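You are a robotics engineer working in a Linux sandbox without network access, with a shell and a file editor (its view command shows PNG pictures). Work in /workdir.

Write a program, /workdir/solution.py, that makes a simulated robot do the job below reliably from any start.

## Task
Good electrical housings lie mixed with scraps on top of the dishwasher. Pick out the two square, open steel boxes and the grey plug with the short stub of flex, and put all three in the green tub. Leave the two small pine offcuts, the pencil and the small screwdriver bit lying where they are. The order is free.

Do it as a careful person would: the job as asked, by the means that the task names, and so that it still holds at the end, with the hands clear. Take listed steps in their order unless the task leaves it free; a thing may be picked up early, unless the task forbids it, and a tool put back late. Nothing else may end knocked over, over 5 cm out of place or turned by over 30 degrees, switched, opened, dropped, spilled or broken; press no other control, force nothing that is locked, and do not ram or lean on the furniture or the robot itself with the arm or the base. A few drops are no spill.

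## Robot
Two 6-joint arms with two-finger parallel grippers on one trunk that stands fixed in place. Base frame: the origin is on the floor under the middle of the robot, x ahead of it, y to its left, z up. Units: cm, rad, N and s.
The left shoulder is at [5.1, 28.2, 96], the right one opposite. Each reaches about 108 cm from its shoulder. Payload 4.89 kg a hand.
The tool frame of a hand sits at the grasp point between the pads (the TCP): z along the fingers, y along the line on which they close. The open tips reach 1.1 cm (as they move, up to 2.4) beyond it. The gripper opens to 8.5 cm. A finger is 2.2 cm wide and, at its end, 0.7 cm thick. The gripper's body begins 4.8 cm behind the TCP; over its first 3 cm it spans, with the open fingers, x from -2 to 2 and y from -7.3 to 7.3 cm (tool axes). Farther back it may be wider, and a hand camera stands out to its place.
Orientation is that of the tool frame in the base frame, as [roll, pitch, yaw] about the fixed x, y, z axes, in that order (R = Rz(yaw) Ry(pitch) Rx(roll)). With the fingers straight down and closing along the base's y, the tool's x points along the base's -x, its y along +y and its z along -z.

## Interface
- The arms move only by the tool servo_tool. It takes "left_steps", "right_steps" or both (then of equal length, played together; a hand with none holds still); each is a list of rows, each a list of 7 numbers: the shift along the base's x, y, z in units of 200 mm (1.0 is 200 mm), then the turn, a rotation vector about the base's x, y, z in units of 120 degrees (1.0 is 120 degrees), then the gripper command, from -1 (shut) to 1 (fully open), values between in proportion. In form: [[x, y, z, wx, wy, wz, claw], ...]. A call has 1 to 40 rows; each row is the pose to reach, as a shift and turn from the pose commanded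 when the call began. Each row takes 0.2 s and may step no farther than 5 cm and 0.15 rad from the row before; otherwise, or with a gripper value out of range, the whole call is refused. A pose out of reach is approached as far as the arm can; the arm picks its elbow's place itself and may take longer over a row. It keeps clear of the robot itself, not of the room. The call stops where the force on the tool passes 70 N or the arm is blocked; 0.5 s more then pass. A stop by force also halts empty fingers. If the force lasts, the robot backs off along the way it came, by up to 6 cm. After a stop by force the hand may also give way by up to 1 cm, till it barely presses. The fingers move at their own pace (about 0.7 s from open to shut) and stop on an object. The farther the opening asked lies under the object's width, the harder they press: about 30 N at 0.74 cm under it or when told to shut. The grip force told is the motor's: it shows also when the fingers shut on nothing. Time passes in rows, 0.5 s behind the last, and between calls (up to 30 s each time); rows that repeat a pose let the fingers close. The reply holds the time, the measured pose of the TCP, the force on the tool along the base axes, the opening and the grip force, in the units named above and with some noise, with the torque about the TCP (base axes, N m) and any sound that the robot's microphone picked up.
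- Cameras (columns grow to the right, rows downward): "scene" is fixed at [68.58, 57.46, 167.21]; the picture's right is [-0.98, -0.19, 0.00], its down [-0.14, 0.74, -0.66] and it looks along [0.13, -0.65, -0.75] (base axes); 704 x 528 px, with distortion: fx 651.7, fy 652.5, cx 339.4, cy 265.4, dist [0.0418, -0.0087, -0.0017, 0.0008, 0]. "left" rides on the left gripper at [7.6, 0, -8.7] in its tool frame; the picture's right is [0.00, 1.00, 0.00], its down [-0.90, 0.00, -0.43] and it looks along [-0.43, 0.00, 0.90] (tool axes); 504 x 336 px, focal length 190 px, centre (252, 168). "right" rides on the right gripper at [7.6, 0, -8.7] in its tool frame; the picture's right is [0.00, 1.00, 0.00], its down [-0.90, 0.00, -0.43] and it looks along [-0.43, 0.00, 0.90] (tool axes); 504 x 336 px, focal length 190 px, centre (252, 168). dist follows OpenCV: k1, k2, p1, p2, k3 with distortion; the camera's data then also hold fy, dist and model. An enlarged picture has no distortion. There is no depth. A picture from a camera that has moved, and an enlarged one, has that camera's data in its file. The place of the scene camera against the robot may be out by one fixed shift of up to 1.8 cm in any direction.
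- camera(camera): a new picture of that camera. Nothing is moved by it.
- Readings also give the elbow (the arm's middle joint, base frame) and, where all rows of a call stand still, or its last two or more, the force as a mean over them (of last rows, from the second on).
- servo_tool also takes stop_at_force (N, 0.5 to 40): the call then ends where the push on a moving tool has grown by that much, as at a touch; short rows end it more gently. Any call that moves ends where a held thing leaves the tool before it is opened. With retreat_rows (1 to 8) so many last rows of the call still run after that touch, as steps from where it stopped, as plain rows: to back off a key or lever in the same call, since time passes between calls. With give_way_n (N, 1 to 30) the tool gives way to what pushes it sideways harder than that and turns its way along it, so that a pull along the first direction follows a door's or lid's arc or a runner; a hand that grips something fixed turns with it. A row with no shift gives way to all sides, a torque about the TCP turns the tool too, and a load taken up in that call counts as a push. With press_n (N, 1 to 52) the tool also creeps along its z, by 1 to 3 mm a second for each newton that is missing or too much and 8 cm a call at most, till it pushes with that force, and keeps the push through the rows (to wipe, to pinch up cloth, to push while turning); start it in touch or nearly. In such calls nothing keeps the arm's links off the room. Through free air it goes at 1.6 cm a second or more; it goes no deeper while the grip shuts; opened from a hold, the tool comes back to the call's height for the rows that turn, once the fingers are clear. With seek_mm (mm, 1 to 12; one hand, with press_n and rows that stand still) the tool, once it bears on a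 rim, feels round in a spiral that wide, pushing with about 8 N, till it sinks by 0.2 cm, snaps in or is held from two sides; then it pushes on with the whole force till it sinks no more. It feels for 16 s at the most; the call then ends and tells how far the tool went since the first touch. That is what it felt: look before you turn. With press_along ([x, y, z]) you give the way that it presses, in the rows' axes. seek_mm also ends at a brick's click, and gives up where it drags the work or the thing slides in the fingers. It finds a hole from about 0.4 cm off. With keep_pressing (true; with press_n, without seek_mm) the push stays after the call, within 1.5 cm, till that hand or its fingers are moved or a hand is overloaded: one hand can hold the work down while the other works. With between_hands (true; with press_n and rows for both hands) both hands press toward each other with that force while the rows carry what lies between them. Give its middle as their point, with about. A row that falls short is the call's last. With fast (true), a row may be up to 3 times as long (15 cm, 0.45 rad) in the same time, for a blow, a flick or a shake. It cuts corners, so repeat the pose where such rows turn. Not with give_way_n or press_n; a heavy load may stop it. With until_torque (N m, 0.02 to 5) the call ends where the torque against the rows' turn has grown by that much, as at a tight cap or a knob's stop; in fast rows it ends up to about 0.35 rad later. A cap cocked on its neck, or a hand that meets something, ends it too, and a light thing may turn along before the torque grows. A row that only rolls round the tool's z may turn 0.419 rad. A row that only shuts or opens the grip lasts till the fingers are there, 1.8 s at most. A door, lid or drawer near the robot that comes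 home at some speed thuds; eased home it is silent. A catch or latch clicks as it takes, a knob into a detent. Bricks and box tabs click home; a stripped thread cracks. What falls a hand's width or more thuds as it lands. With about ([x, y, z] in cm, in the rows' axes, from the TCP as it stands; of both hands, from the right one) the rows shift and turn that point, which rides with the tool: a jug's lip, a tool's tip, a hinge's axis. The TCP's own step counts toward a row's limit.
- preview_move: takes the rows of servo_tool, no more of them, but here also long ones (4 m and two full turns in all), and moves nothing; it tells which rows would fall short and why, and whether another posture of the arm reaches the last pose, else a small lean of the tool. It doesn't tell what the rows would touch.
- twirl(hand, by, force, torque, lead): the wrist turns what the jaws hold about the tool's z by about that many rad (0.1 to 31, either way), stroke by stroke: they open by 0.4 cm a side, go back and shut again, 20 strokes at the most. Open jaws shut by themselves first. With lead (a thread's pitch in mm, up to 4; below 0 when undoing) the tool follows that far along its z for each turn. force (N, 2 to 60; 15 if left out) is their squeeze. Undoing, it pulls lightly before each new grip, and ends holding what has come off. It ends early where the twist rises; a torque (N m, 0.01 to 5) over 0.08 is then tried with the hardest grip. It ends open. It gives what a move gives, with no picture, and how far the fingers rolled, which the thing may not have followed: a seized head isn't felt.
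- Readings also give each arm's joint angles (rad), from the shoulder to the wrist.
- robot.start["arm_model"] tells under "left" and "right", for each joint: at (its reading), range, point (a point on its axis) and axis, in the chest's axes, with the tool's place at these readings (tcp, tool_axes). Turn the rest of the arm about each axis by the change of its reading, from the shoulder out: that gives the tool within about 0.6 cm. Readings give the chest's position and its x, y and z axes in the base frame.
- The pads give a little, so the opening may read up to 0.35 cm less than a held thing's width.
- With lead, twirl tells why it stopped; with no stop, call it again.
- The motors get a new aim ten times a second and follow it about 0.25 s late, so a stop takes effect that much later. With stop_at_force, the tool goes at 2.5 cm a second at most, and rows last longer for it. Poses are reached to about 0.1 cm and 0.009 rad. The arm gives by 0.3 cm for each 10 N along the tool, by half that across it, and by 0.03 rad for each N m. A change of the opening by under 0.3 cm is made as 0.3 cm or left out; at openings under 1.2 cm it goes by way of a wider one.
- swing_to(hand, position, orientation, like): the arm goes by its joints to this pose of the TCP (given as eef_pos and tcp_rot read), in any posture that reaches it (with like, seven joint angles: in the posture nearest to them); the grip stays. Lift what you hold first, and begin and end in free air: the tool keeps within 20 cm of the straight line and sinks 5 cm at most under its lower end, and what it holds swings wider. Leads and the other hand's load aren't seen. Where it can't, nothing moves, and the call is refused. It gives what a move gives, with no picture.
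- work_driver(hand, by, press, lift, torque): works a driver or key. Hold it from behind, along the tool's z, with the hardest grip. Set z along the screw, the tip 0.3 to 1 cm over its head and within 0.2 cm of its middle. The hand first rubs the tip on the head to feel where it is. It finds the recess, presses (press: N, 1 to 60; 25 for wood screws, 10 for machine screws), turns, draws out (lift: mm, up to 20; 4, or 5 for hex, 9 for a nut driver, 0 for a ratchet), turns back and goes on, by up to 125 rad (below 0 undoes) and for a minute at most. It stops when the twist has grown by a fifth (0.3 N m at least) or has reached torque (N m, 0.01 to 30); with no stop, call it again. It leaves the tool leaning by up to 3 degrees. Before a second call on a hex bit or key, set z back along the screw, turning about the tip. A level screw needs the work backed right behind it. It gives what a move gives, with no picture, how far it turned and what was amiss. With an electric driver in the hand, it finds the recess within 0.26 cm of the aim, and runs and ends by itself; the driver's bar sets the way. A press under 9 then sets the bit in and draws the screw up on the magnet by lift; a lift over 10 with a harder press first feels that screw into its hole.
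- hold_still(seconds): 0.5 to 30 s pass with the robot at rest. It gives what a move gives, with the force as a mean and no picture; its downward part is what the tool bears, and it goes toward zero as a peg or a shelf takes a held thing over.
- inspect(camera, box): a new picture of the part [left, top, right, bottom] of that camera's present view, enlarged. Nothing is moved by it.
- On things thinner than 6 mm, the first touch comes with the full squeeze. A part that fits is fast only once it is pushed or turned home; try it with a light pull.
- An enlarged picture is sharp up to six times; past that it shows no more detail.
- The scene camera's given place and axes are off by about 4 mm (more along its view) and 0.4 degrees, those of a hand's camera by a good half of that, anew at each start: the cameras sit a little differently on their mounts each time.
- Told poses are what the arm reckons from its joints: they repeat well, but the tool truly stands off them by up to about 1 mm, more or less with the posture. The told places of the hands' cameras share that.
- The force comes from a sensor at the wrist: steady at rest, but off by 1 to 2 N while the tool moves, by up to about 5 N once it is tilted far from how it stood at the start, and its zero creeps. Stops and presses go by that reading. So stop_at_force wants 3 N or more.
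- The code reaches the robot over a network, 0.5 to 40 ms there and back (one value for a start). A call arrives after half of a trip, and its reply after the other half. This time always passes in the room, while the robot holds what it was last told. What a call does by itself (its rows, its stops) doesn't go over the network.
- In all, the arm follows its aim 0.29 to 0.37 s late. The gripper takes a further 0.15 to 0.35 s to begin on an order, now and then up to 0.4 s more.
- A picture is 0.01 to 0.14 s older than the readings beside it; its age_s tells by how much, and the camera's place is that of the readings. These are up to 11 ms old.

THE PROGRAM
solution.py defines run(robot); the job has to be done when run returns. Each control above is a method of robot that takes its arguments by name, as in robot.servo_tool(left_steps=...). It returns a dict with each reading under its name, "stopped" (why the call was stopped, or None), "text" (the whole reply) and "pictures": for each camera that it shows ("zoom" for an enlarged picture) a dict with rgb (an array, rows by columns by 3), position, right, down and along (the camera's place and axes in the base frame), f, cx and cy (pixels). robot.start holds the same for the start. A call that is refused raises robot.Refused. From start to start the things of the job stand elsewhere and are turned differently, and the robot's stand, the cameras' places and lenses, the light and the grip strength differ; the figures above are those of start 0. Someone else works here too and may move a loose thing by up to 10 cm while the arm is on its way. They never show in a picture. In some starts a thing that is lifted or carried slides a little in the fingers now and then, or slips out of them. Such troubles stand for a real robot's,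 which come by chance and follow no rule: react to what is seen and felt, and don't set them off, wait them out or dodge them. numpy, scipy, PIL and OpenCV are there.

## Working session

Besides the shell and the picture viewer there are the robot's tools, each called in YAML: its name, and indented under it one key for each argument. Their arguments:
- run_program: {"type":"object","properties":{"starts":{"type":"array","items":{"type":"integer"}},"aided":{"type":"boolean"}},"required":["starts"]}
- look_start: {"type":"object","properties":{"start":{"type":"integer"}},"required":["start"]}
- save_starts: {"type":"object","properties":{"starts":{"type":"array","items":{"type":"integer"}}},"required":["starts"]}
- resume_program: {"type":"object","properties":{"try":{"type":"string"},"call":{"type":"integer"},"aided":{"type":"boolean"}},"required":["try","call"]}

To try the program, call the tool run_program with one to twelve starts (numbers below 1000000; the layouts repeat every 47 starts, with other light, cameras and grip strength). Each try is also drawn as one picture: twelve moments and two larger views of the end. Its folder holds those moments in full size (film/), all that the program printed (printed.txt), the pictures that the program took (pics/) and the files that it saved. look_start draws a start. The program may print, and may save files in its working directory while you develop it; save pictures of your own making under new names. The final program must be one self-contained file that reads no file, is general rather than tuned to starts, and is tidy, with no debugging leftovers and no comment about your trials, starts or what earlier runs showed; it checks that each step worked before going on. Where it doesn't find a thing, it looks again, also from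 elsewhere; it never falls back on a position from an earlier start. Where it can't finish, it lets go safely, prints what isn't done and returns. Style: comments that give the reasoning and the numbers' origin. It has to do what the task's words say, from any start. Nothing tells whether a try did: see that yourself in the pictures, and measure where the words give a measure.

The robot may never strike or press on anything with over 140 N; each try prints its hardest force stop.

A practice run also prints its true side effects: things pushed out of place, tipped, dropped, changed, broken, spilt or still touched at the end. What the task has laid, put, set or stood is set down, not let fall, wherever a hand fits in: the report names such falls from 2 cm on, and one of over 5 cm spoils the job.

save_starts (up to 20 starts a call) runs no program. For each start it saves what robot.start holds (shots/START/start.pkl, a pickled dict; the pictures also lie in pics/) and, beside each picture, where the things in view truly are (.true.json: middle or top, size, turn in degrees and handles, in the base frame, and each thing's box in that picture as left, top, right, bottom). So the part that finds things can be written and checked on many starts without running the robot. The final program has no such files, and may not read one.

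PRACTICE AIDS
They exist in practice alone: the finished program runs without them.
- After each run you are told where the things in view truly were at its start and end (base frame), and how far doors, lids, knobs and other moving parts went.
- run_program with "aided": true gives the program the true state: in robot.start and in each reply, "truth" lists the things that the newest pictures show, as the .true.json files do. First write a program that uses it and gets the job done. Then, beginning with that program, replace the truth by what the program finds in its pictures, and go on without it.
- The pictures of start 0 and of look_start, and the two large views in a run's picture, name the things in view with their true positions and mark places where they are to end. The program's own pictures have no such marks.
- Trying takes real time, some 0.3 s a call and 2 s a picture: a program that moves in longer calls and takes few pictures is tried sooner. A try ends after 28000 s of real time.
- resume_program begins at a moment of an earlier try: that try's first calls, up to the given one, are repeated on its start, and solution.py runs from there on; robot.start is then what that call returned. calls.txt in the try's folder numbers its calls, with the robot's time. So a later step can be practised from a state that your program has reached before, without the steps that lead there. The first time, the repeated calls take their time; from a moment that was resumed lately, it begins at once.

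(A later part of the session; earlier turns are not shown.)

```bash
cd /workdir; cat > dev/base.py <<'EOF'
import numpy as np, pickle, math
from scipy.spatial.transform import Rotation as Rot
DOWN=np.array([[-1.,0,0],[0,1,0],[0,0,-1]])
def Rz(a): return Rot.from_euler('z',a,degrees=True).as_matrix()
def Ry(a): return Rot.from_euler('y',a,degrees=True).as_matrix()
def Rx(a): return Rot.from_euler('x',a,degrees=True).as_matrix()
class Bot:
    def __init__(s,robot):
        s.r=robot; s.last=robot.start; s.claw={'left':1.,'right':1.}; s.log=[]
    def pose(s,h):
        return np.array(s.last[h+'_eef_pos'],float),Rot.from_euler('xyz',s.last[h+'_tcp_rot']).as_matrix()
    def move(s,h,p=None,R=None,w=None,step=4.0,hold=1,**kw):
        p0,R0=s.pose(h)
        p=p0 if p is None else np.array(p,float); R=R0 if R is None else R
        if w is not None: s.claw[h]=w/8.5*2-1
        rv=Rot.from_matrix(R@R0.T).as_rotvec()
        n=max(1,int(math.ceil(max(np.linalg.norm(p-p0)/step,np.linalg.norm(rv)/0.13))))
        rows=[list((p-p0)*k/n/20)+list(rv*k/n/(2*np.pi/3))+[s.claw[h]] for k in list(range(1,n+1))+[n]*hold]
        s.last=s.r.servo_tool(**{h+'_steps':[[float(v) for v in r] for r in rows]},**kw)
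        q,Q=s.pose(h)
        print('move',h,np.round(p,1),'->',np.round(q,2),'ang',round(np.degrees(Rot.from_matrix(R@Q.T).magnitude()),1),'F',s.last[h+'_wrist_force'],'w',s.last[h+'_width'],s.last['stopped'],list(s.last.get('pictures',{})))
        return s.last
    def snap(s,cam,box=None,name=''):
        r=s.r.camera(camera=cam) if box is None else s.r.inspect(camera=cam,box=box)
        p=r['pictures']['zoom' if box is not None else cam]
        s.log.append(dict(name=name,cam=cam,box=box,pic=p,state={k:v for k,v in s.last.items() if k not in('pictures','arm_model')},truth=r.get('truth')))
        print('snap',name,cam,box,p['rgb'].shape,p['f'],p['cx'],p['cy'],[k for k in r if k!='pictures'])
        return p
    def save(s): pickle.dump(s.log,open('log.pkl','wb'))
EOF
cat dev/base.py > solution.py; cat >> solution.py <<'EOF'
def run(robot):
    b=Bot(robot)
    print(robot.start.get('truth'))
    b.move('left',[45,35,125])
    r=b.move('right',[85,-5,115],Ry(-10)@DOWN)
    print(r['text'])
    b.snap('right',name='survey')
    b.snap('right',[126,20,378,220],name='survey2')
    b.snap('right',[200,80,284,136],name='survey6')
    b.move('right',[84,-14,98],DOWN)
    b.snap('right',name='close')
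    b.snap('right',[168,60,336,220],name='close3')
    b.move('right',[50,-22,120],DOWN)
    # hand shapes: the right camera looks at the left hand
    b.move('left',[60,25,115],DOWN)
    b.move('right',[60,-12,118],Rx(75)@Rz(-90)@DOWN)
    b.snap('right',name='hand')
    b.snap('scene',name='scene')
    b.save()
EOF
```

```text
(no output)
```

run_program:
  starts: [0]
  aided: true

```text
start 0: the program ran to its end; ended at 15 s after 13 calls; force stops 0; side effects: none; picture: runs/002_start0/film.png
truly, at the start (base frame, cm): single steel back box middle [85.0, 13.4, 82.9], turned 98.0 degrees; green tub middle [102.1, 16.9, 88.4], turned -7.0 degrees; single steel back box middle [93.4, -11.8, 82.9], turned 93.0 degrees; plug with a flex stub middle [81.3, -15.1, 82.4], turned 146.0 degrees
truly, at the end (base frame, cm): single steel back box middle [85.0, 13.4, 82.9], turned 98.0 degrees; green tub middle [102.1, 16.9, 88.4], turned -7.0 degrees; single steel back box middle [93.4, -11.8, 82.9], turned 93.0 degrees; plug with a flex stub middle [81.3, -15.1, 82.4], turned 146.0 degrees; pine offcut middle [76.0, 3.3, 81.9], turned 60.0 degrees
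truly, parts that move: built-in dishwasher program dial turns from 0 (shut) to 240 (open) degrees: 0 at the start, 0 to 0 on the way, 0 at the end
 7.2, 3.5], 'yaw': 93.0, 'tilt': 0, 'foot_top_z': [81.2, 84.7]}, {'name': 'plug with a flex stub', 'centre': [81.3, -15.1, 82.4], 'size': [6.9, 12.1, 2.5], 'yaw': 146.0, 'tilt': 0, 'foot_top_z': [81.1, 83.6]}]
move left [ 45.  35. 125.] -> [ 44.97  34.91 125.02] ang 0.1 F [0.5, -0.6, 0.3] w 8.51 None []
move right [ 85.  -5. 115.] -> [ 83.18  -5.94 115.21] ang 0.4 F [0.6, -0.9, 0.4] w 8.51 None []
t: 4.6
left_eef_pos: [45.01, 34.98, 125.04]
left_tcp_rot: [3.142, 0.0, 3.14]
left_wrist_force: [-0.3, -0.1, -0.5]
left_moment: [0.0, -0.05, 0.01]
left_width: 8.51
left_finger_force: 0.1
left_joint angles: [-0.168, -0.239, 0.0, 1.499, 1.262, 1.571, -0.168]
left_elbow: [-3.81, 39.6, 137.29]
right_eef_pos: [83.18, -5.94, 115.21]
right_tcp_rot: [3.136, 0.173, 3.138]
right_wrist_force: [0.6, -0.9, 0.4]
right_moment: [0.12, 0.09, 0.02]
right_width: 8.51
right_finger_force: 0.0
right_joint angles: [0.291, 1.023, 0.0, 0.033, 1.223, 1.616, 0.291]
right_elbow: [40.49, -30.91, 118.09]
right hand out of reach, approached as far as the arm can: row 10 (row 10: joint 3 at its end (1 is at the shoulder); short by 2.1 cm and 0.0 rad)
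right joints allow a turn about the tool's z of: [2.618, -3.316]
chest position: [0.01, 0.0, 95.99]
chest axes: [[1.0, 0.0, -0.0001], [0.0, 1.0, 0.0], [0.0001, 0.0, 1.0]]
snap survey right None (336, 504, 3) 189.8 252.0 168.0 ['stopped', 'text', 'taken', 'truth']
snap survey2 right [126, 20, 378, 220] (336, 504, 3) 318.9 252.0 248.6 ['stopped', 'text', '1.68 times; it has an f, cx and cy of its own', 'truth']
snap survey6 right [200, 80, 284, 136] (336, 504, 3) 1138.9 312.0 528.0 ['stopped', 'text', '6.00 times; it has an f, cx and cy of its own', 'truth']
move right [ 84. -14.  98.] -> [ 83.97 -14.    97.97] ang 0.3 F [0.1, 0.4, -0.2] w 8.51 None []
snap close right None (336, 504, 3) 189.8 252.0 168.0 ['stopped', 'text', 'taken', 'truth']
snap close3 right [168, 60, 336, 220] (336, 504, 3) 398.6 252.0 226.8 ['stopped', 'text', '2.10 times; it has an f, cx and cy of its own', 'truth']
move right [ 50. -22. 120.] -> [ 49.97 -22.02 119.98] ang 0.2 F [0.4, 0.4, -0.2] w 8.51 None []
move left [ 60.  25. 115.] -> [ 59.99  25.02 114.96] ang 0.1 F [-0.4, -0.5, -0.8] w 8.51 None []
move right [ 60. -12. 118.] -> [ 59.94 -12.04 117.99] ang 0.1 F [-3.5, 1.3, 0.1] w 8.51 None []
snap hand right None (336, 504, 3) 189.8 252.0 168.0 ['stopped', 'text', 'taken', 'truth']
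snap scene scene None (528, 704, 3) 651.7 339.4 265.4 ['stopped', 'text', 'taken', 'truth']
```

```bash
cd /workdir; ls -R runs/002_start0 | head -60; cat runs/002_start0/calls.txt; python3 -c "
import pickle,cv2,numpy as np
L=pickle.load(open('runs/002_start0/log.pkl','rb'))
ims=[l['pic']['rgb'][:,:,::-1] for l in L[:6]]
cv2.imwrite('dev/v.png',np.vstack([np.hstack(ims[:3]),np.hstack(ims[3:6])]))
"
```

```text
runs/002_start0:
calls.txt
film
film.png
log.pkl
pics
printed.txt
solution.py

runs/002_start0/film:
00_0s.png
01_0s.png
02_7s.png
03_7s.png
04_7s.png
05_12s.png
06_12s.png
07_15s.png
08_15s.png
09_15s.png
10_15s.png
11_15s.png

runs/002_start0/pics:
000_left.json
000_left.png
000_right.json
000_right.png
000_scene.json
000_scene.png
003_right.json
003_right.png
004_zoom.json
004_zoom.png
005_zoom.json
005_zoom.png
008_right.json
008_right.png
009_zoom.json
009_zoom.png
014_right.json
014_right.png
015_scene.json
015_scene.png
1 1.7 s servo_tool
2 4.6 s servo_tool
3 4.6 s camera
4 4.6 s inspect
5 4.7 s inspect
6 6.5 s servo_tool
7 6.5 s camera
8 6.6 s inspect
9 9.6 s servo_tool
10 11.6 s servo_tool
11 15.5 s servo_tool
12 15.5 s camera
13 15.5 s camera
```

View /workdir/runs/002_start0/film.png

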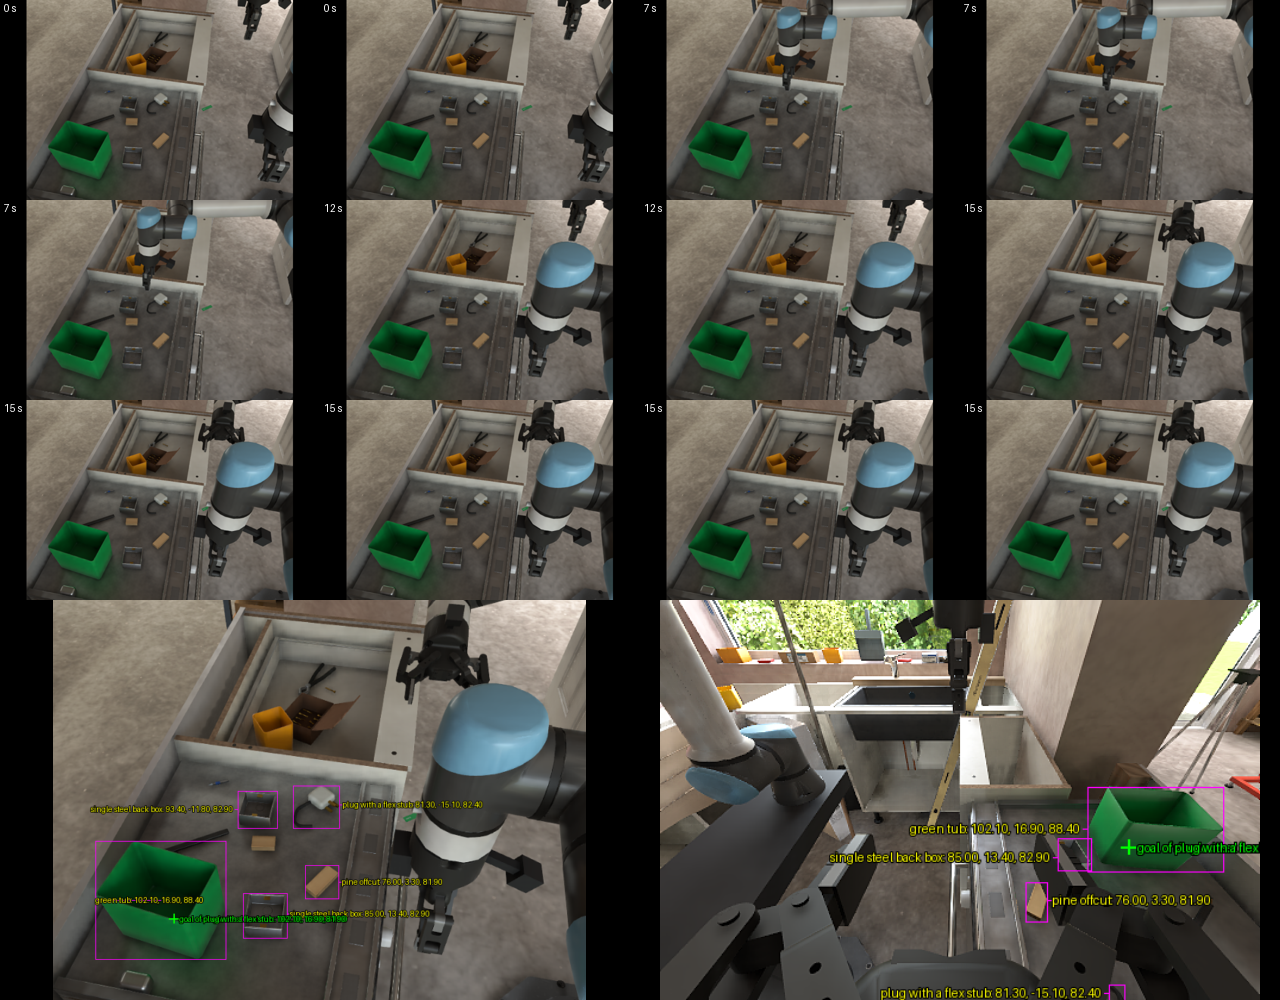

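View /workdir/dev/v.png

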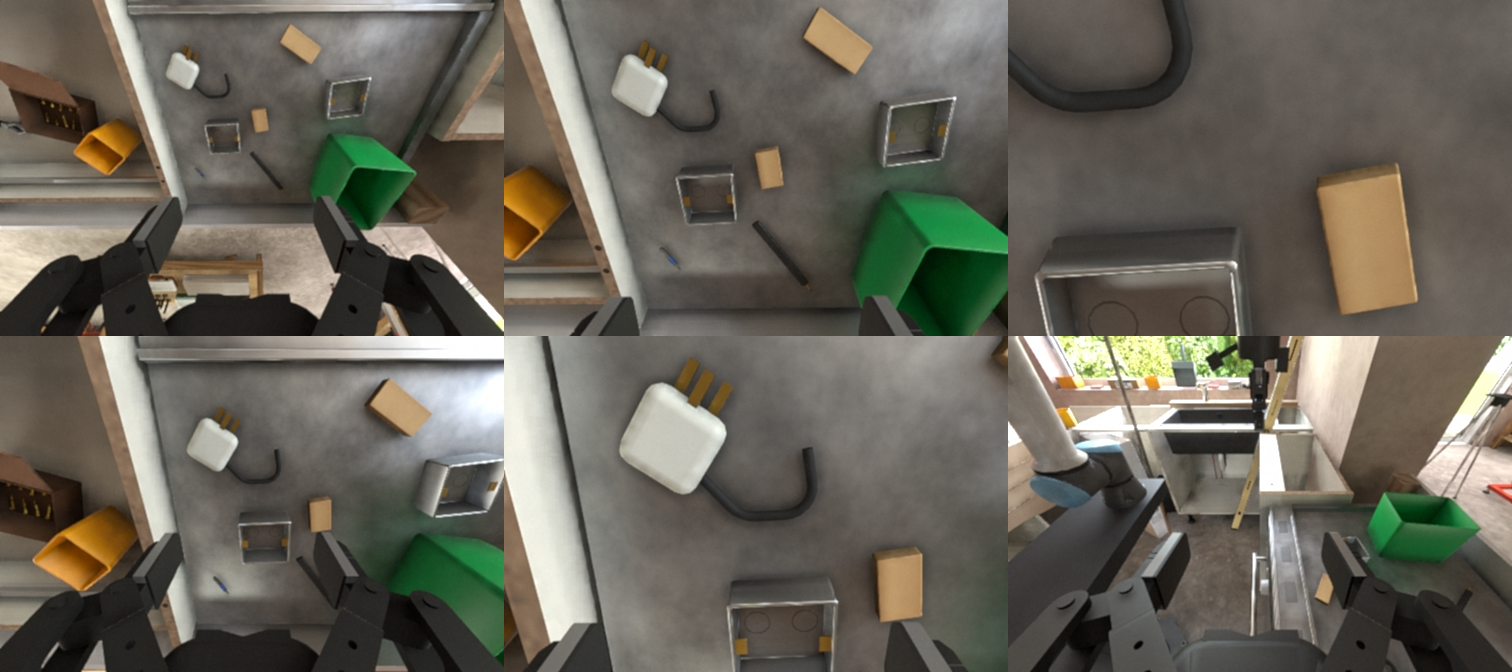

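```bash
cd /workdir; cat dev/base.py > solution.py; cat >> solution.py <<'EOF'
def proj(p,X):
    d=np.array(X)-p['position']
    z=d@p['along']
    return p['cx']+p['f']*(d@p['right'])/z, p['cy']+p['f']*(d@p['down'])/z, z
def run(robot):
    b=Bot(robot)
    b.move('left',[55,30,108],DOWN)
    b.move('right',[55,-20,118],Rx(64.5)@Rz(90)@DOWN)
    p=b.snap('right',name='hand')
    print(p['position'],p['along'],p['down'])
    for w in (8.5,0,5):
      for a in ((0,90,-90,170) if w==8.5 else (90,0)):
        b.move('left',[55,30,108],Rz(a/2)@DOWN,w=w)
        b.move('left',[55,30,108],Rz(a)@DOWN,w=w,hold=4)
        u,v,z=proj(p,[55,30,116])
        b.snap('right',[int(u-63),int(v-42),int(u+63),int(v+42)],name=f'{w}_{a}')
    b.save()
EOF
```

```text
(no output)
```

run_program:
  starts: [3]
  aided: true

```text
start 3: the program ran to its end; ended at 52 s after 27 calls; force stops 0; side effects: none; picture: runs/003_start3/film.png
truly, at the start (base frame, cm): single steel back box middle [74.9, 24.1, 82.9], turned -125.0 degrees; green tub middle [91.9, 15.2, 88.4], turned -82.0 degrees; single steel back box middle [91.1, -20.0, 82.9], turned -167.0 degrees; plug with a flex stub middle [73.5, -17.8, 82.4], turned 5.0 degrees
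truly, at the end (base frame, cm): single steel back box middle [74.9, 24.1, 82.9], turned -125.0 degrees; green tub middle [91.9, 15.2, 88.4], turned -82.0 degrees; single steel back box middle [91.1, -20.0, 82.9], turned -167.0 degrees; plug with a flex stub middle [73.5, -17.8, 82.4], turned 5.0 degrees; pine offcut middle [71.0, 3.1, 81.9], turned 60.0 degrees; built-in dishwasher program dial middle [56.5, 8.1, 72.7], turned to 0.0 degrees (shut 0.0, open 240.0)
truly, parts that move: built-in dishwasher program dial turns from 0 (shut) to 240 (open) degrees: 0 at the start, 0 to 0 on the way, 0 at the end
ght [189, 129, 315, 213] (336, 504, 3) 759.2 252.0 156.0 ['stopped', 'text', '4.00 times; it has an f, cx and cy of its own', 'truth']
move left [ 55.  30. 108.] -> [ 54.95  30.01 108.01] ang 0.6 F [0.2, 0.1, 0.1] w 8.51 None []
move left [ 55.  30. 108.] -> [ 54.97  29.9  107.98] ang 0.3 F [0.2, -0.1, 0.2] w 8.51 None []
snap 8.5_90 right [189, 129, 315, 213] (336, 504, 3) 759.2 252.0 156.0 ['stopped', 'text', '4.00 times; it has an f, cx and cy of its own', 'truth']
move left [ 55.  30. 108.] -> [ 55.    30.06 108.  ] ang 0.2 F [-0.1, -0.1, -0.4] w 8.51 None []
move left [ 55.  30. 108.] -> [ 55.    30.02 108.03] ang 0.2 F [0.0, -0.2, -0.2] w 8.51 None []
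snap 8.5_-90 right [189, 129, 315, 213] (336, 504, 3) 759.2 252.0 156.0 ['stopped', 'text', '4.00 times; it has an f, cx and cy of its own', 'truth']
move left [ 55.  30. 108.] -> [ 55.01  29.99 107.99] ang 0.3 F [-0.1, -0.4, 0.5] w 8.51 None []
move left [ 55.  30. 108.] -> [ 55.02  29.98 108.  ] ang 0.1 F [-0.1, -0.4, -0.2] w 8.51 None []
snap 8.5_170 right [189, 129, 315, 213] (336, 504, 3) 759.2 252.0 156.0 ['stopped', 'text', '4.00 times; it has an f, cx and cy of its own', 'truth']
move left [ 55.  30. 108.] -> [ 54.99  29.98 108.01] ang 0.2 F [0.0, -0.1, 0.2] w 0.0 None []
move left [ 55.  30. 108.] -> [ 55.    30.02 108.01] ang 0.3 F [0.4, -0.1, 0.0] w 0.0 None []
snap 0_90 right [189, 129, 315, 213] (336, 504, 3) 759.2 252.0 156.0 ['stopped', 'text', '4.00 times; it has an f, cx and cy of its own', 'truth']
move left [ 55.  30. 108.] -> [ 54.99  30.   107.99] ang 0.3 F [0.2, -0.2, 0.0] w 0.0 None []
move left [ 55.  30. 108.] -> [ 55.    30.01 107.98] ang 0.2 F [0.3, -0.3, -0.1] w 0.0 None []
snap 0_0 right [189, 129, 315, 213] (336, 504, 3) 759.2 252.0 156.0 ['stopped', 'text', '4.00 times; it has an f, cx and cy of its own', 'truth']
move left [ 55.  30. 108.] -> [ 55.01  29.99 108.01] ang 0.2 F [-0.4, -0.1, 0.3] w 5.0 None []
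move left [ 55.  30. 108.] -> [ 55.01  29.99 108.  ] ang 0.3 F [-0.1, 0.0, 0.0] w 5.0 None []
snap 5_90 right [189, 129, 315, 213] (336, 504, 3) 759.2 252.0 156.0 ['stopped', 'text', '4.00 times; it has an f, cx and cy of its own', 'truth']
move left [ 55.  30. 108.] -> [ 55.01  29.96 108.  ] ang 0.2 F [0.1, -0.4, -0.1] w 5.0 None []
move left [ 55.  30. 108.] -> [ 55.    30.07 108.03] ang 0.3 F [0.2, 0.0, -0.1] w 5.0 None []
snap 5_0 right [189, 129, 315, 213] (336, 504, 3) 759.2 252.0 156.0 ['stopped', 'text', '4.00 times; it has an f, cx and cy of its own', 'truth']
```

```bash
cd /workdir; cat > dev/util.py <<'EOF'
import numpy as np, cv2, pickle
from scipy.spatial.transform import Rotation as Rot
def proj(p,X):
    d=np.asarray(X,float)-p['position']
    z=d@p['along']
    x=(d@p['right'])/z; y=(d@p['down'])/z
    if 'dist' in p:
        k1,k2,p1,p2,k3=p['dist']; r2=x*x+y*y; g=1+r2*(k1+r2*(k2+r2*k3))
        x,y=x*g+2*p1*x*y+p2*(r2+2*x*x), y*g+p1*(r2+2*y*y)+2*p2*x*y
    return np.stack([p['cx']+p['f']*x, p['cy']+p.get('fy',p['f'])*y],-1)
def rect(p,o,ax,ay,w,h,s):
    u,v=np.meshgrid(np.arange(int(w*s))/s,np.arange(int(h*s))/s)
    X=np.asarray(o,float)+u[...,None]*np.asarray(ax,float)+v[...,None]*np.asarray(ay,float)
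    m=(proj(p,X)-0.5).astype(np.float32)
    return cv2.remap(p['rgb'],m[...,0],m[...,1],cv2.INTER_CUBIC)
def grid(ims,n):
    ims=list(ims)
    while len(ims)%n: ims.append(np.zeros_like(ims[0]))
    return np.vstack([np.hstack(ims[i:i+n]) for i in range(0,len(ims),n)])
EOF
python3 -c "
import sys;sys.path.insert(0,'dev')
from util import *
L=pickle.load(open('runs/003_start3/log.pkl','rb'))
print(L[0]['pic']['position'],L[0]['pic']['along'])
ims=[]
s=26
for l in L[1:]:
    if l['name'] not in('8.5_0','8.5_90','0_90','0_0','5_90','8.5_-90'): continue
    c=np.array(l['state']['left_eef_pos'])
    im=rect(l['pic'],c+[-11,0,18],[1,0,0],[0,0,-1],22,22,s)[:,:,::-1]
    im=(255*(im/255.)**0.55).astype(np.uint8).copy()
    for k in range(0,23):
        col=(0,0,255) if (k-11)%5==0 else (0,255,255)
        for j in range(23):
            cv2.circle(im,(k*s,j*s),2 if ((k-11)%5==0 and (18-j)%5==0) else 1,(0,0,255) if ((k-11)%5==0 or (18-j)%5==0) else (0,255,255),-1)
    cv2.putText(im,l['name'],(5,25),0,.8,(255,0,0),2)
    ims.append(im)
cv2.imwrite('dev/v.png',grid(ims,3))
"
```

```text
[ 54.97 -31.18 114.9 ] [0.005  1.     0.0011]
```

View /workdir/dev/v.png

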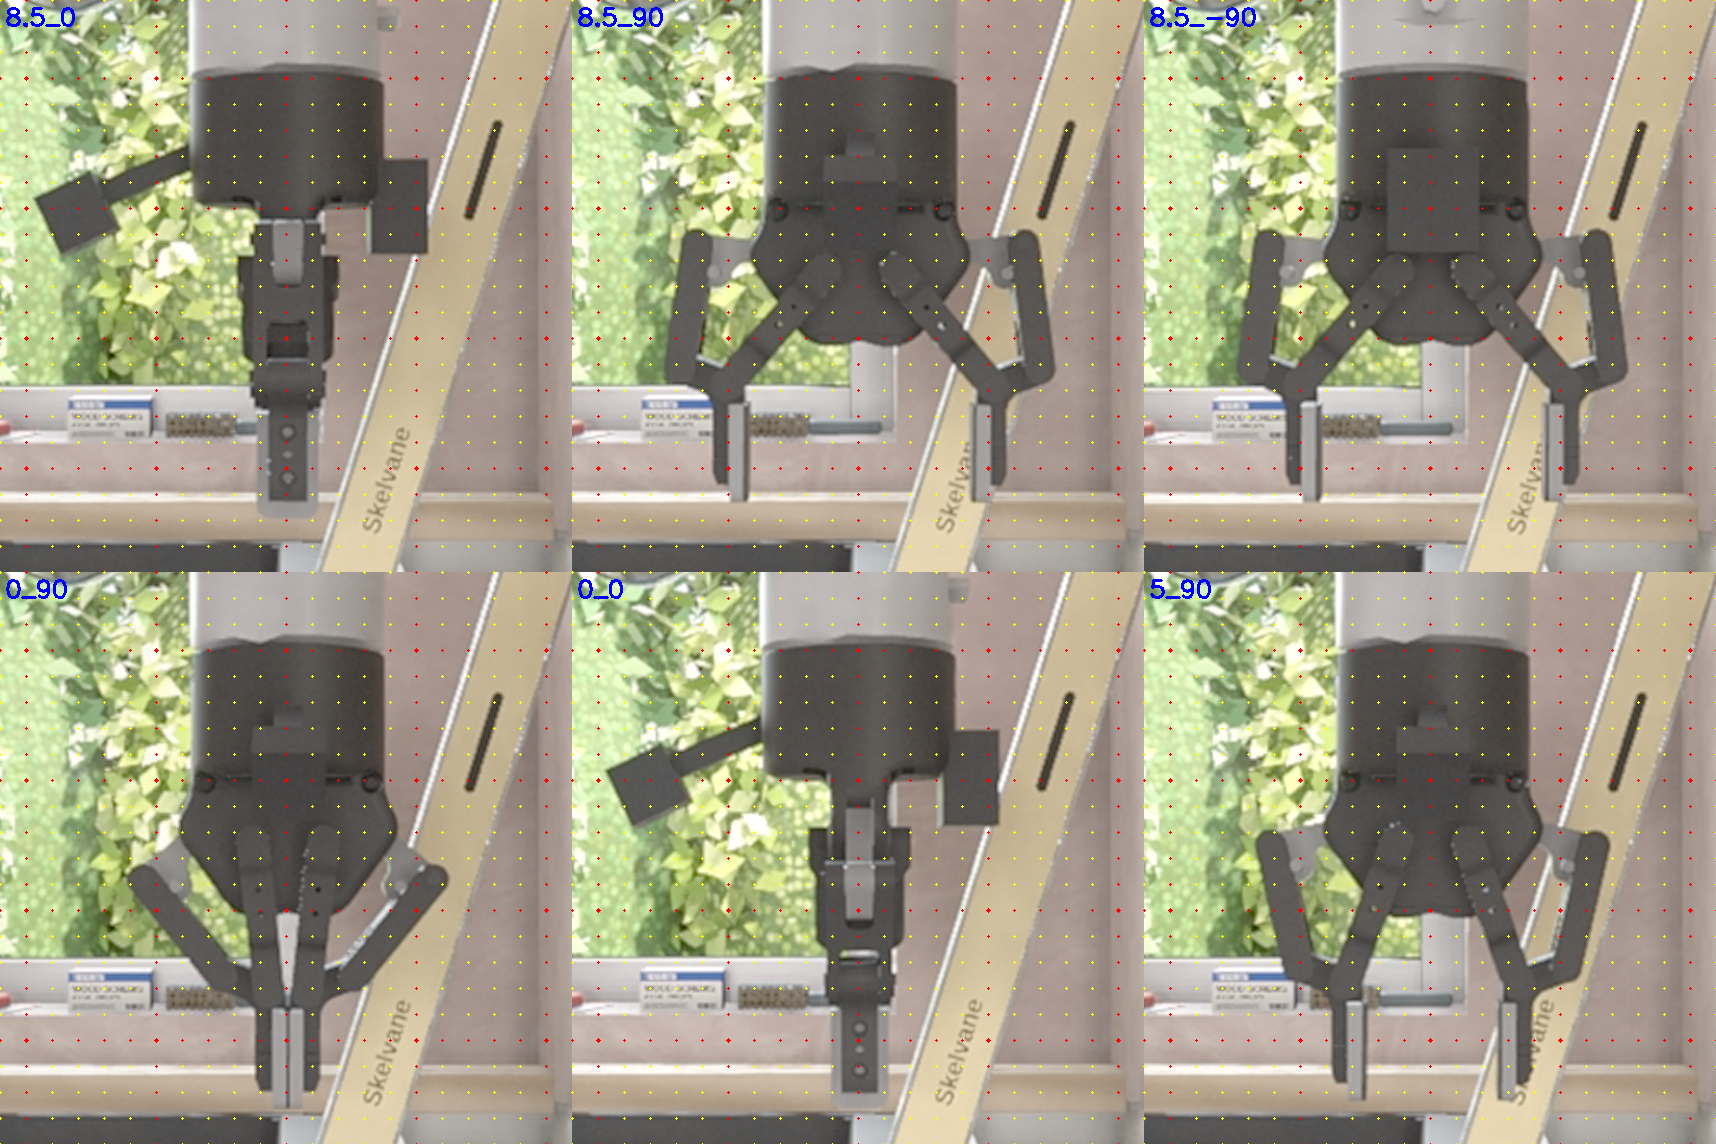

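```bash
cd /workdir; sed -i "s/,list(s.last.get('pictures',{})))/)/; s/^        print('snap'.*$//" dev/base.py; cat dev/base.py > solution.py; cat >> solution.py <<'EOF'
def run(robot):
    b=Bot(robot)
    T=robot.start['truth']
    tub=[t for t in T if 'tub' in t['name']][0]
    box=max([t for t in T if 'box' in t['name']],key=lambda t:t['centre'][1])
    h='left'
    yaw=(box['yaw']+90)%180-90
    R=Rz(yaw)@DOWN
    c=np.array(box['centre']); g=c-R[:,1]*3.5; g[2]=84.7+1.0
    b.move(h,[g[0],g[1],100],R,w=3)
    b.snap(h,[126,20,378,220],name='above')
    b.move(h,g+[0,0,3],R)
    b.move(h,g,R,step=1,stop_at_force=8)
    b.snap(h,name='at')
    b.move(h,w=0,hold=4); print(b.last['left_finger_force'])
    b.snap(h,name='shut')
    b.move(h,[g[0],g[1],104],R)
    print(robot.hold_still(seconds=1)['text'])
    b.snap(h,name='held'); print(b.log[-1]['truth'])
    ty=(tub['yaw']+90+90)%180-90
    R=Ry(-10)@Rz(ty)@DOWN
    t=np.array(tub['centre'])
    b.move(h,[t[0],t[1],104],R)
    b.snap(h,name='overtub')
    b.move(h,[t[0],t[1],float(94.5)],R,step=2,stop_at_force=6)
    b.snap(h,name='intub');print(b.log[-1]['truth'])
    b.move(h,w=2,hold=4); print(b.last['text'][-300:])
    b.move(h,[t[0],t[1],106],R)
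    b.snap(h,name='after')
    b.move(h,[60,20,115],DOWN)
    b.save()
EOF
```

```text
(no output)
```

run_program:
  starts: [3]
  aided: true

```text
start 3: the program ran to its end; ended at 24 s after 18 calls; force stops 0; side effects: none; picture: runs/004_start3/film.png
truly, at the start (base frame, cm): single steel back box middle [74.9, 24.1, 82.9], turned -125.0 degrees; green tub middle [91.9, 15.2, 88.4], turned -82.0 degrees; single steel back box middle [91.1, -20.0, 82.9], turned -167.0 degrees; plug with a flex stub middle [73.5, -17.8, 82.4], turned 5.0 degrees
truly, at the end (base frame, cm): single steel back box middle [75.0, 24.1, 82.9], turned -125.0 degrees; green tub middle [91.9, 15.2, 88.4], turned -82.0 degrees; single steel back box middle [91.1, -20.0, 82.9], turned -167.0 degrees; plug with a flex stub middle [73.5, -17.8, 82.4], turned 5.0 degrees; pine offcut middle [71.0, 3.1, 81.9], turned 60.0 degrees; built-in dishwasher program dial middle [56.5, 8.1, 72.7], turned to 0.0 degrees (shut 0.0, open 240.0)
truly, parts that move: built-in dishwasher program dial turns from 0 (shut) to 240 (open) degrees: 0 at the start, 0 to 0 on the way, 0 at the end
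: 10.0, 'tilt': 0, 'foot_top_z': [81.2, 82.6]}, {'name': 'carpenter pencil', 'centre': [100.5, -1.1, 81.5], 'size': [16.9, 1.4, 0.7], 'yaw': 35.0, 'tilt': 0, 'foot_top_z': [81.2, 81.9]}, {'name': 'built-in dishwasher program dial', 'centre': [56.5, 8.1, 72.7], 'handles': [[56.2, 8.1, 72.7]], 'moves': 'turns', 'axis': [1.0, 0.0, 0.0], 'pivot': [57.6, 8.1, 72.7], 'now': 0.0, 'shut_open': [0.0, 240.0]}]
move left [ 91.9  15.2 104. ] -> [ 91.91  15.23 103.91] ang 0.1 F [0.1, -0.3, 0.1] w 0.0 None
move left [91.9 15.2 94.5] -> [91.89 15.2  94.57] ang 0.1 F [-0.3, -0.3, 0.3] w 0.0 None
[{'name': 'single steel back box', 'centre': [75.0, 24.1, 82.9], 'size': [7.2, 7.2, 3.5], 'yaw': -125.0, 'tilt': 0, 'foot_top_z': [81.2, 84.7]}, {'name': 'green tub', 'centre': [91.9, 15.2, 88.4], 'size': [17.0, 12.0, 14.5], 'yaw': -82.0, 'tilt': 0, 'foot_top_z': [81.2, 95.7]}, {'name': 'single steel back box', 'centre': [91.1, -20.0, 82.9], 'size': [7.2, 7.2, 3.5], 'yaw': -167.0, 'tilt': 0, 'foot_top_z': [81.2, 84.7]}, {'name': 'plug with a flex stub', 'centre': [73.5, -17.8, 82.4], 'size': [6.9, 12.1, 2.5], 'yaw': 5.0, 'tilt': 0, 'foot_top_z': [81.1, 83.6]}, {'name': 'carpenter pencil', 'centre': [100.5, -1.1, 81.5], 'size': [16.9, 1.4, 0.7], 'yaw': 35.0, 'tilt': 0, 'foot_top_z': [81.2, 81.9]}, {'name': 'pine offcut', 'centre': [85.0, -3.9, 81.9], 'size': [5.0, 3.0, 1.4], 'yaw': 10.0, 'tilt': 0, 'foot_top_z': [81.2, 82.6]}, {'name': 'pine offcut', 'centre': [71.0, 3.1, 81.9], 'size': [7.0, 3.0, 1.4], 'yaw': 60.0, 'tilt': 0, 'foot_top_z': [81.2, 82.6]}, {'name': 'large cross-head driver bit', 'centre': [100.3, -19.5, 81.5], 'size': [5.0, 0.7, 0.6], 'yaw': 30.0, 'tilt': 0, 'foot_top_z': [81.2, 81.8]}, {'name': 'built-in dishwasher program dial', 'centre': [56.5, 8.1, 72.7], 'handles': [[56.2, 8.1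, 72.7]], 'moves': 'turns', 'axis': [1.0, 0.0, 0.0], 'pivot': [57.6, 8.1, 72.7], 'now': 0.0, 'shut_open': [0.0, 240.0]}]
move left [91.9 15.2 94.6] -> [91.89 15.2  94.57] ang 0.0 F [-0.1, -0.3, 0.2] w 2.0 None
: 8.51
right_finger_force: 0.1
right_joint angles: [0.164, -0.005, 0.0, 1.506, 1.499, 1.571, 0.162]
right_elbow: [5.6, -41.31, 138.49]
left joints allow a turn about the tool's z of: [3.316, -2.618]
chest position: [-0.01, -0.01, 96.01]
chest axes: [[1.0, 0.0, 0.0], [0.0, 1.0, 0.0], [0.0, 0.0, 1.0]]
move left [ 91.9  15.2 106. ] -> [ 91.89  15.19 105.95] ang 0.2 F [0.0, -0.4, 0.1] w 2.0 None
move left [ 60.  20. 115.] -> [ 60.    20.05 115.1 ] ang 0.1 F [-0.1, -0.1, -0.1] w 2.0 None
```

```bash
cd /workdir; grep -E "^move|^[0-9]" runs/004_start3/printed.txt | cut -c1-200; python3 -c "
import sys;sys.path.insert(0,'dev')
from util import *
L=pickle.load(open('runs/004_start3/log.pkl','rb'))
cv2.imwrite('dev/v.png',grid([l['pic']['rgb'][:,:,::-1] for l in L[:6]],3))
"
```

```text
move left [ 77.8  22.1 100. ] -> [77.86 22.13 99.95] ang 0.3 F [-0.5, 0.0, -0.1] w 2.96 None
move left [77.8 22.1 88.7] -> [77.73 22.08 88.76] ang 0.2 F [0.4, 0.1, 0.5] w 2.96 None
move left [77.8 22.1 85.7] -> [77.72 22.09 85.69] ang 0.2 F [-0.1, 0.0, 0.3] w 2.96 None
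move left [77.7 22.1 85.7] -> [77.72 22.09 85.7 ] ang 0.0 F [0.3, 0.3, 0.5] w 0.3 None
21.7
move left [ 77.8  22.1 104. ] -> [ 77.74  22.08 101.12] ang 0.3 F [0.2, 0.1, 0.0] w 0.0 stopped in row 5 (left hand): the held thing left the tool; the commanded pose is now the measured one
move left [ 91.9  15.2 104. ] -> [ 91.91  15.23 103.91] ang 0.1 F [0.1, -0.3, 0.1] w 0.0 None
move left [91.9 15.2 94.5] -> [91.89 15.2  94.57] ang 0.1 F [-0.3, -0.3, 0.3] w 0.0 None
move left [91.9 15.2 94.6] -> [91.89 15.2  94.57] ang 0.0 F [-0.1, -0.3, 0.2] w 2.0 None
move left [ 91.9  15.2 106. ] -> [ 91.89  15.19 105.95] ang 0.2 F [0.0, -0.4, 0.1] w 2.0 None
move left [ 60.  20. 115.] -> [ 60.    20.05 115.1 ] ang 0.1 F [-0.1, -0.1, -0.1] w 2.0 None
```

View /workdir/dev/v.png

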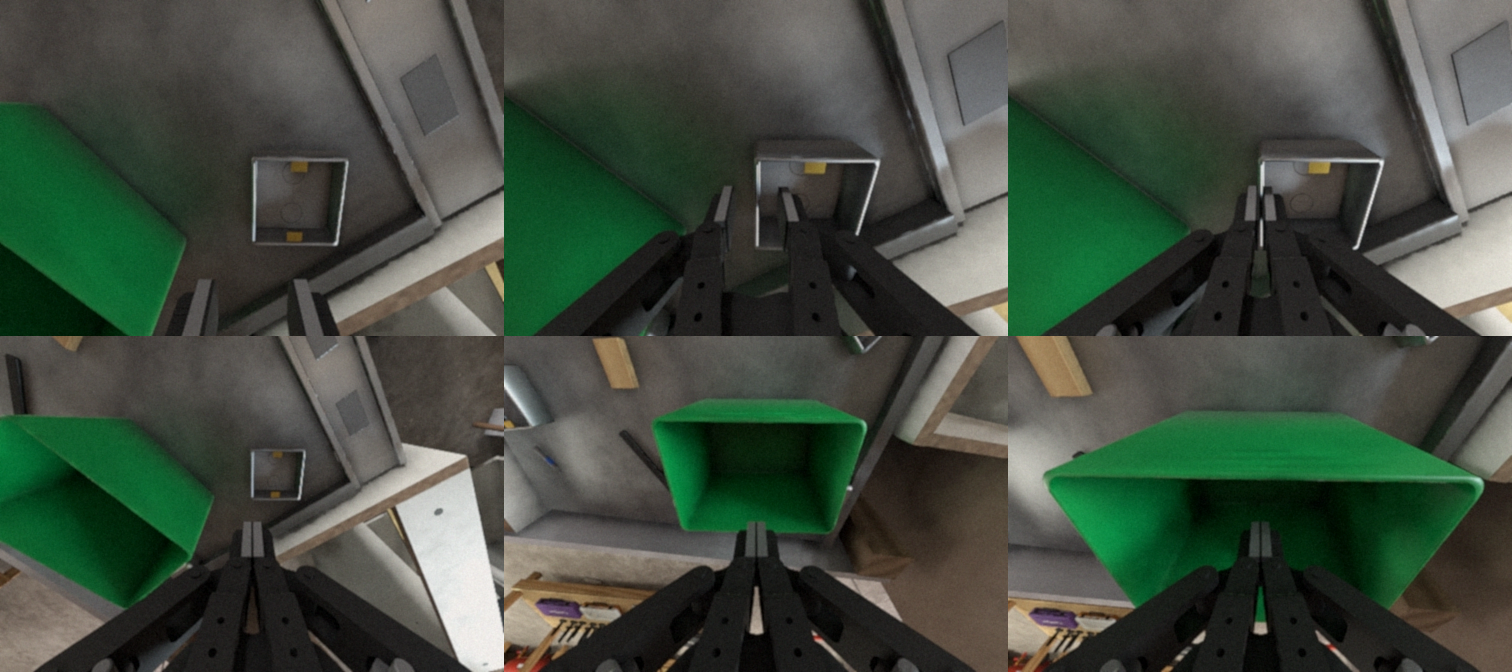

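```bash
cd /workdir; cat dev/base.py > solution.py; cat >> solution.py <<'EOF'
def run(robot):
    b=Bot(robot)
    T=robot.start['truth']
    h='left'
    for depth,step in ((1.0,0.5),(0.0,0.5),(1.0,2),(1.5,1),(1.0,4)):
        box=max([t for t in T if 'box' in t['name']],key=lambda t:t['centre'][1])
        yaw=(box['yaw']+90)%180-90
        R=Rz(yaw)@DOWN
        c=np.array(box['centre']); g=c-R[:,1]*3.5; g[2]=84.7+depth
        print('----',depth,step)
        b.move(h,[g[0],g[1],95],R,w=3)
        b.move(h,g,R,step=2)
        b.move(h,w=0,hold=6); print(b.last['left_finger_force'],robot.hold_still(seconds=1)['left_wrist_force'])
        b.move(h,g+[0,0,4],R,step=step)
        print(b.last['left_finger_force'],robot.hold_still(seconds=2)['left_wrist_force'])
        b.snap(h,name='held'); T=b.log[-1]['truth']
        print([(t['centre'],t['yaw'],t['tilt']) for t in T if 'box' in t['name'] and t['centre'][1]>0])
        b.move(h,g,R,step=1,stop_at_force=4)
        b.move(h,w=3,hold=3)
    b.move(h,[g[0],g[1],100],R)
    b.save()
EOF
```

```text
(no output)
```

run_program:
  starts: [3]
  aided: true

```text
start 3: the program ran to its end; ended at 83 s after 46 calls; force stops 0; side effects: none; picture: runs/005_start3/film.png
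truly, at the start (base frame, cm): single steel back box middle [74.9, 24.1, 82.9], turned -125.0 degrees; green tub middle [91.9, 15.2, 88.4], turned -82.0 degrees; single steel back box middle [91.1, -20.0, 82.9], turned -167.0 degrees; plug with a flex stub middle [73.5, -17.8, 82.4], turned 5.0 degrees
truly, at the end (base frame, cm): single steel back box middle [75.1, 23.9, 82.9], turned -125.0 degrees; green tub middle [91.9, 15.2, 88.4], turned -82.0 degrees; single steel back box middle [91.1, -20.0, 82.9], turned -167.0 degrees; plug with a flex stub middle [73.5, -17.8, 82.4], turned 5.0 degrees; pine offcut middle [71.0, 3.1, 81.9], turned 60.0 degrees; pine offcut middle [85.0, -3.9, 81.9], turned 10.0 degrees; carpenter pencil middle [100.5, -1.1, 81.5], turned 35.0 degrees; built-in dishwasher program dial middle [56.5, 8.1, 72.7], turned to 0.0 degrees (shut 0.0, open 240.0)
truly, parts that move: built-in dishwasher program dial turns from 0 (shut) to 240 (open) degrees: 0 at the start, 0 to 0 on the way, 0 at the end
7.73 22.13 84.66] ang 0.1 F [0.1, 0.1, 0.3] w 0.3 None
21.1 [0.2, -0.1, 0.2]
move left [77.8 22.1 88.7] -> [77.84 22.11 88.66] ang 0.4 F [-0.2, -0.2, -1.8] w 0.3 None
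20.9 [-0.1, 0.1, -1.6]
[([75.0, 24.1, 87.0], -125.0, 0)]
move left [77.8 22.1 84.7] -> [77.79 22.1  84.75] ang 0.4 F [0.0, 0.1, -1.0] w 0.3 None
move left [77.8 22.1 84.8] -> [77.79 22.1  84.75] ang 0.0 F [0.2, -0.1, 0.3] w 3.0 None
---- 1.0 2
move left [77.9 22.1 95. ] -> [77.79 22.07 95.01] ang 0.2 F [0.2, -0.3, -0.2] w 3.0 None
move left [77.9 22.1 85.7] -> [77.92 22.1  85.68] ang 0.4 F [0.0, -0.3, 0.5] w 3.0 None
move left [77.9 22.1 85.7] -> [77.92 22.1  85.68] ang 0.0 F [0.3, -0.4, 0.4] w 0.3 None
21.3 [0.1, -0.1, 0.5]
move left [77.9 22.1 89.7] -> [77.86 22.08 89.71] ang 0.4 F [0.1, -0.6, -1.4] w 0.3 None
21.8 [0.2, -0.4, -1.7]
[([75.0, 24.0, 87.0], -125.0, 0)]
move left [77.9 22.1 85.7] -> [77.86 22.07 86.07] ang 0.4 F [0.2, -0.3, -0.3] w 0.3 stopped in row 6 (left hand): the force on the tool changed by as much as was asked; the commanded pose now lies on the row's line, as far along as the tool got
move left [77.9 22.1 86.1] -> [77.86 22.07 86.07] ang 0.0 F [0.0, -0.1, 0.6] w 3.0 None
---- 1.5 1
move left [77.9 22.  95. ] -> [77.82 21.99 95.  ] ang 0.4 F [0.0, -0.4, -0.1] w 3.0 None
move left [77.9 22.  86.2] -> [77.92 22.02 86.17] ang 0.4 F [0.0, 0.1, 0.4] w 3.0 None
move left [77.9 22.  86.2] -> [77.92 22.01 86.17] ang 0.0 F [0.5, -0.2, 0.5] w 0.3 None
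21.2 [0.3, 0.0, 0.3]
move left [77.9 22.  90.2] -> [77.93 22.02 90.23] ang 0.2 F [0.3, -0.3, -1.7] w 0.3 None
21.7 [0.3, -0.1, -1.6]
[([75.1, 24.0, 87.0], -125.0, 0)]
move left [77.9 22.  86.2] -> [77.88 21.98 86.21] ang 0.2 F [0.5, -0.1, -0.2] w 0.3 None
move left [77.9 22.  86.2] -> [77.88 21.98 86.21] ang 0.0 F [0.2, -0.3, 0.4] w 3.0 None
---- 1.0 4
move left [78. 22. 95.] -> [77.92 21.99 95.06] ang 0.2 F [-0.1, -0.3, -0.2] w 3.0 None
move left [78.  22.  85.7] -> [77.96 22.01 85.59] ang 0.2 F [0.4, -0.1, 0.5] w 3.0 None
move left [78.  22.  85.6] -> [77.96 22.01 85.6 ] ang 0.5 F [0.3, -0.2, 0.4] w 0.3 None
20.7 [0.3, -0.1, 0.4]
move left [78.  22.  89.7] -> [77.97 21.9  89.74] ang 0.4 F [0.3, 0.1, -1.5] w 0.3 None
21.6 [0.3, 0.1, -1.3]
[([75.1, 23.8, 87.1], -125.0, 0)]
move left [78.  22.  85.7] -> [78.04 22.03 85.74] ang 0.3 F [0.1, -0.1, -0.8] w 0.3 None
move left [78.  22.  85.7] -> [78.04 22.03 85.74] ang 0.0 F [0.0, -0.2, 0.1] w 3.0 None
move left [ 78.  22. 100.] -> [77.91 22.01 99.98] ang 0.4 F [0.0, 0.0, 0.1] w 3.0 None
```

```bash
cd /workdir; cat runs/005_start3/printed.txt | cut -c1-200
```

```text
---- 1.0 0.5
move left [77.8 22.1 95. ] -> [77.83 22.07 94.97] ang 0.2 F [0.0, 0.2, 0.0] w 2.96 None
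move left [77.8 22.1 85.7] -> [77.75 22.1  85.67] ang 0.3 F [0.0, 0.0, 0.1] w 2.96 None
move left [77.8 22.1 85.7] -> [77.75 22.1  85.67] ang 0.1 F [-0.1, 0.2, 0.3] w 0.3 None
21.6 [0.0, 0.4, 0.4]
move left [77.8 22.1 89.7] -> [77.76 22.11 89.73] ang 0.3 F [0.0, -0.1, -1.7] w 0.3 None
21.6 [0.1, -0.2, -1.6]
[([74.9, 24.1, 87.0], -125.0, 0)]
move left [77.8 22.1 85.7] -> [77.78 22.14 85.72] ang 0.5 F [0.1, 0.0, -0.2] w 0.3 None
move left [77.8 22.1 85.7] -> [77.78 22.14 85.72] ang 0.0 F [0.2, -0.1, 0.2] w 3.0 None
---- 0.0 0.5
move left [77.8 22.1 95. ] -> [77.75 22.   95.05] ang 0.3 F [0.1, -0.3, -0.3] w 3.0 None
move left [77.8 22.1 84.7] -> [77.74 22.13 84.65] ang 0.3 F [0.1, 0.1, 0.4] w 3.0 None
move left [77.7 22.1 84.6] -> [77.73 22.13 84.66] ang 0.1 F [0.1, 0.1, 0.3] w 0.3 None
21.1 [0.2, -0.1, 0.2]
move left [77.8 22.1 88.7] -> [77.84 22.11 88.66] ang 0.4 F [-0.2, -0.2, -1.8] w 0.3 None
20.9 [-0.1, 0.1, -1.6]
[([75.0, 24.1, 87.0], -125.0, 0)]
move left [77.8 22.1 84.7] -> [77.79 22.1  84.75] ang 0.4 F [0.0, 0.1, -1.0] w 0.3 None
move left [77.8 22.1 84.8] -> [77.79 22.1  84.75] ang 0.0 F [0.2, -0.1, 0.3] w 3.0 None
---- 1.0 2
move left [77.9 22.1 95. ] -> [77.79 22.07 95.01] ang 0.2 F [0.2, -0.3, -0.2] w 3.0 None
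move left [77.9 22.1 85.7] -> [77.92 22.1  85.68] ang 0.4 F [0.0, -0.3, 0.5] w 3.0 None
move left [77.9 22.1 85.7] -> [77.92 22.1  85.68] ang 0.0 F [0.3, -0.4, 0.4] w 0.3 None
21.3 [0.1, -0.1, 0.5]
move left [77.9 22.1 89.7] -> [77.86 22.08 89.71] ang 0.4 F [0.1, -0.6, -1.4] w 0.3 None
21.8 [0.2, -0.4, -1.7]
[([75.0, 24.0, 87.0], -125.0, 0)]
move left [77.9 22.1 85.7] -> [77.86 22.07 86.07] ang 0.4 F [0.2, -0.3, -0.3] w 0.3 stopped in row 6 (left hand): the force on the tool changed by as much as was asked; the commanded pose now lies on 
move left [77.9 22.1 86.1] -> [77.86 22.07 86.07] ang 0.0 F [0.0, -0.1, 0.6] w 3.0 None
---- 1.5 1
move left [77.9 22.  95. ] -> [77.82 21.99 95.  ] ang 0.4 F [0.0, -0.4, -0.1] w 3.0 None
move left [77.9 22.  86.2] -> [77.92 22.02 86.17] ang 0.4 F [0.0, 0.1, 0.4] w 3.0 None
move left [77.9 22.  86.2] -> [77.92 22.01 86.17] ang 0.0 F [0.5, -0.2, 0.5] w 0.3 None
21.2 [0.3, 0.0, 0.3]
move left [77.9 22.  90.2] -> [77.93 22.02 90.23] ang 0.2 F [0.3, -0.3, -1.7] w 0.3 None
21.7 [0.3, -0.1, -1.6]
[([75.1, 24.0, 87.0], -125.0, 0)]
move left [77.9 22.  86.2] -> [77.88 21.98 86.21] ang 0.2 F [0.5, -0.1, -0.2] w 0.3 None
move left [77.9 22.  86.2] -> [77.88 21.98 86.21] ang 0.0 F [0.2, -0.3, 0.4] w 3.0 None
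---- 1.0 4
move left [78. 22. 95.] -> [77.92 21.99 95.06] ang 0.2 F [-0.1, -0.3, -0.2] w 3.0 None
move left [78.  22.  85.7] -> [77.96 22.01 85.59] ang 0.2 F [0.4, -0.1, 0.5] w 3.0 None
move left [78.  22.  85.6] -> [77.96 22.01 85.6 ] ang 0.5 F [0.3, -0.2, 0.4] w 0.3 None
20.7 [0.3, -0.1, 0.4]
move left [78.  22.  89.7] -> [77.97 21.9  89.74] ang 0.4 F [0.3, 0.1, -1.5] w 0.3 None
21.6 [0.3, 0.1, -1.3]
[([75.1, 23.8, 87.1], -125.0, 0)]
move left [78.  22.  85.7] -> [78.04 22.03 85.74] ang 0.3 F [0.1, -0.1, -0.8] w 0.3 None
move left [78.  22.  85.7] -> [78.04 22.03 85.74] ang 0.0 F [0.0, -0.2, 0.1] w 3.0 None
move left [ 78.  22. 100.] -> [77.91 22.01 99.98] ang 0.4 F [0.0, 0.0, 0.1] w 3.0 None
```

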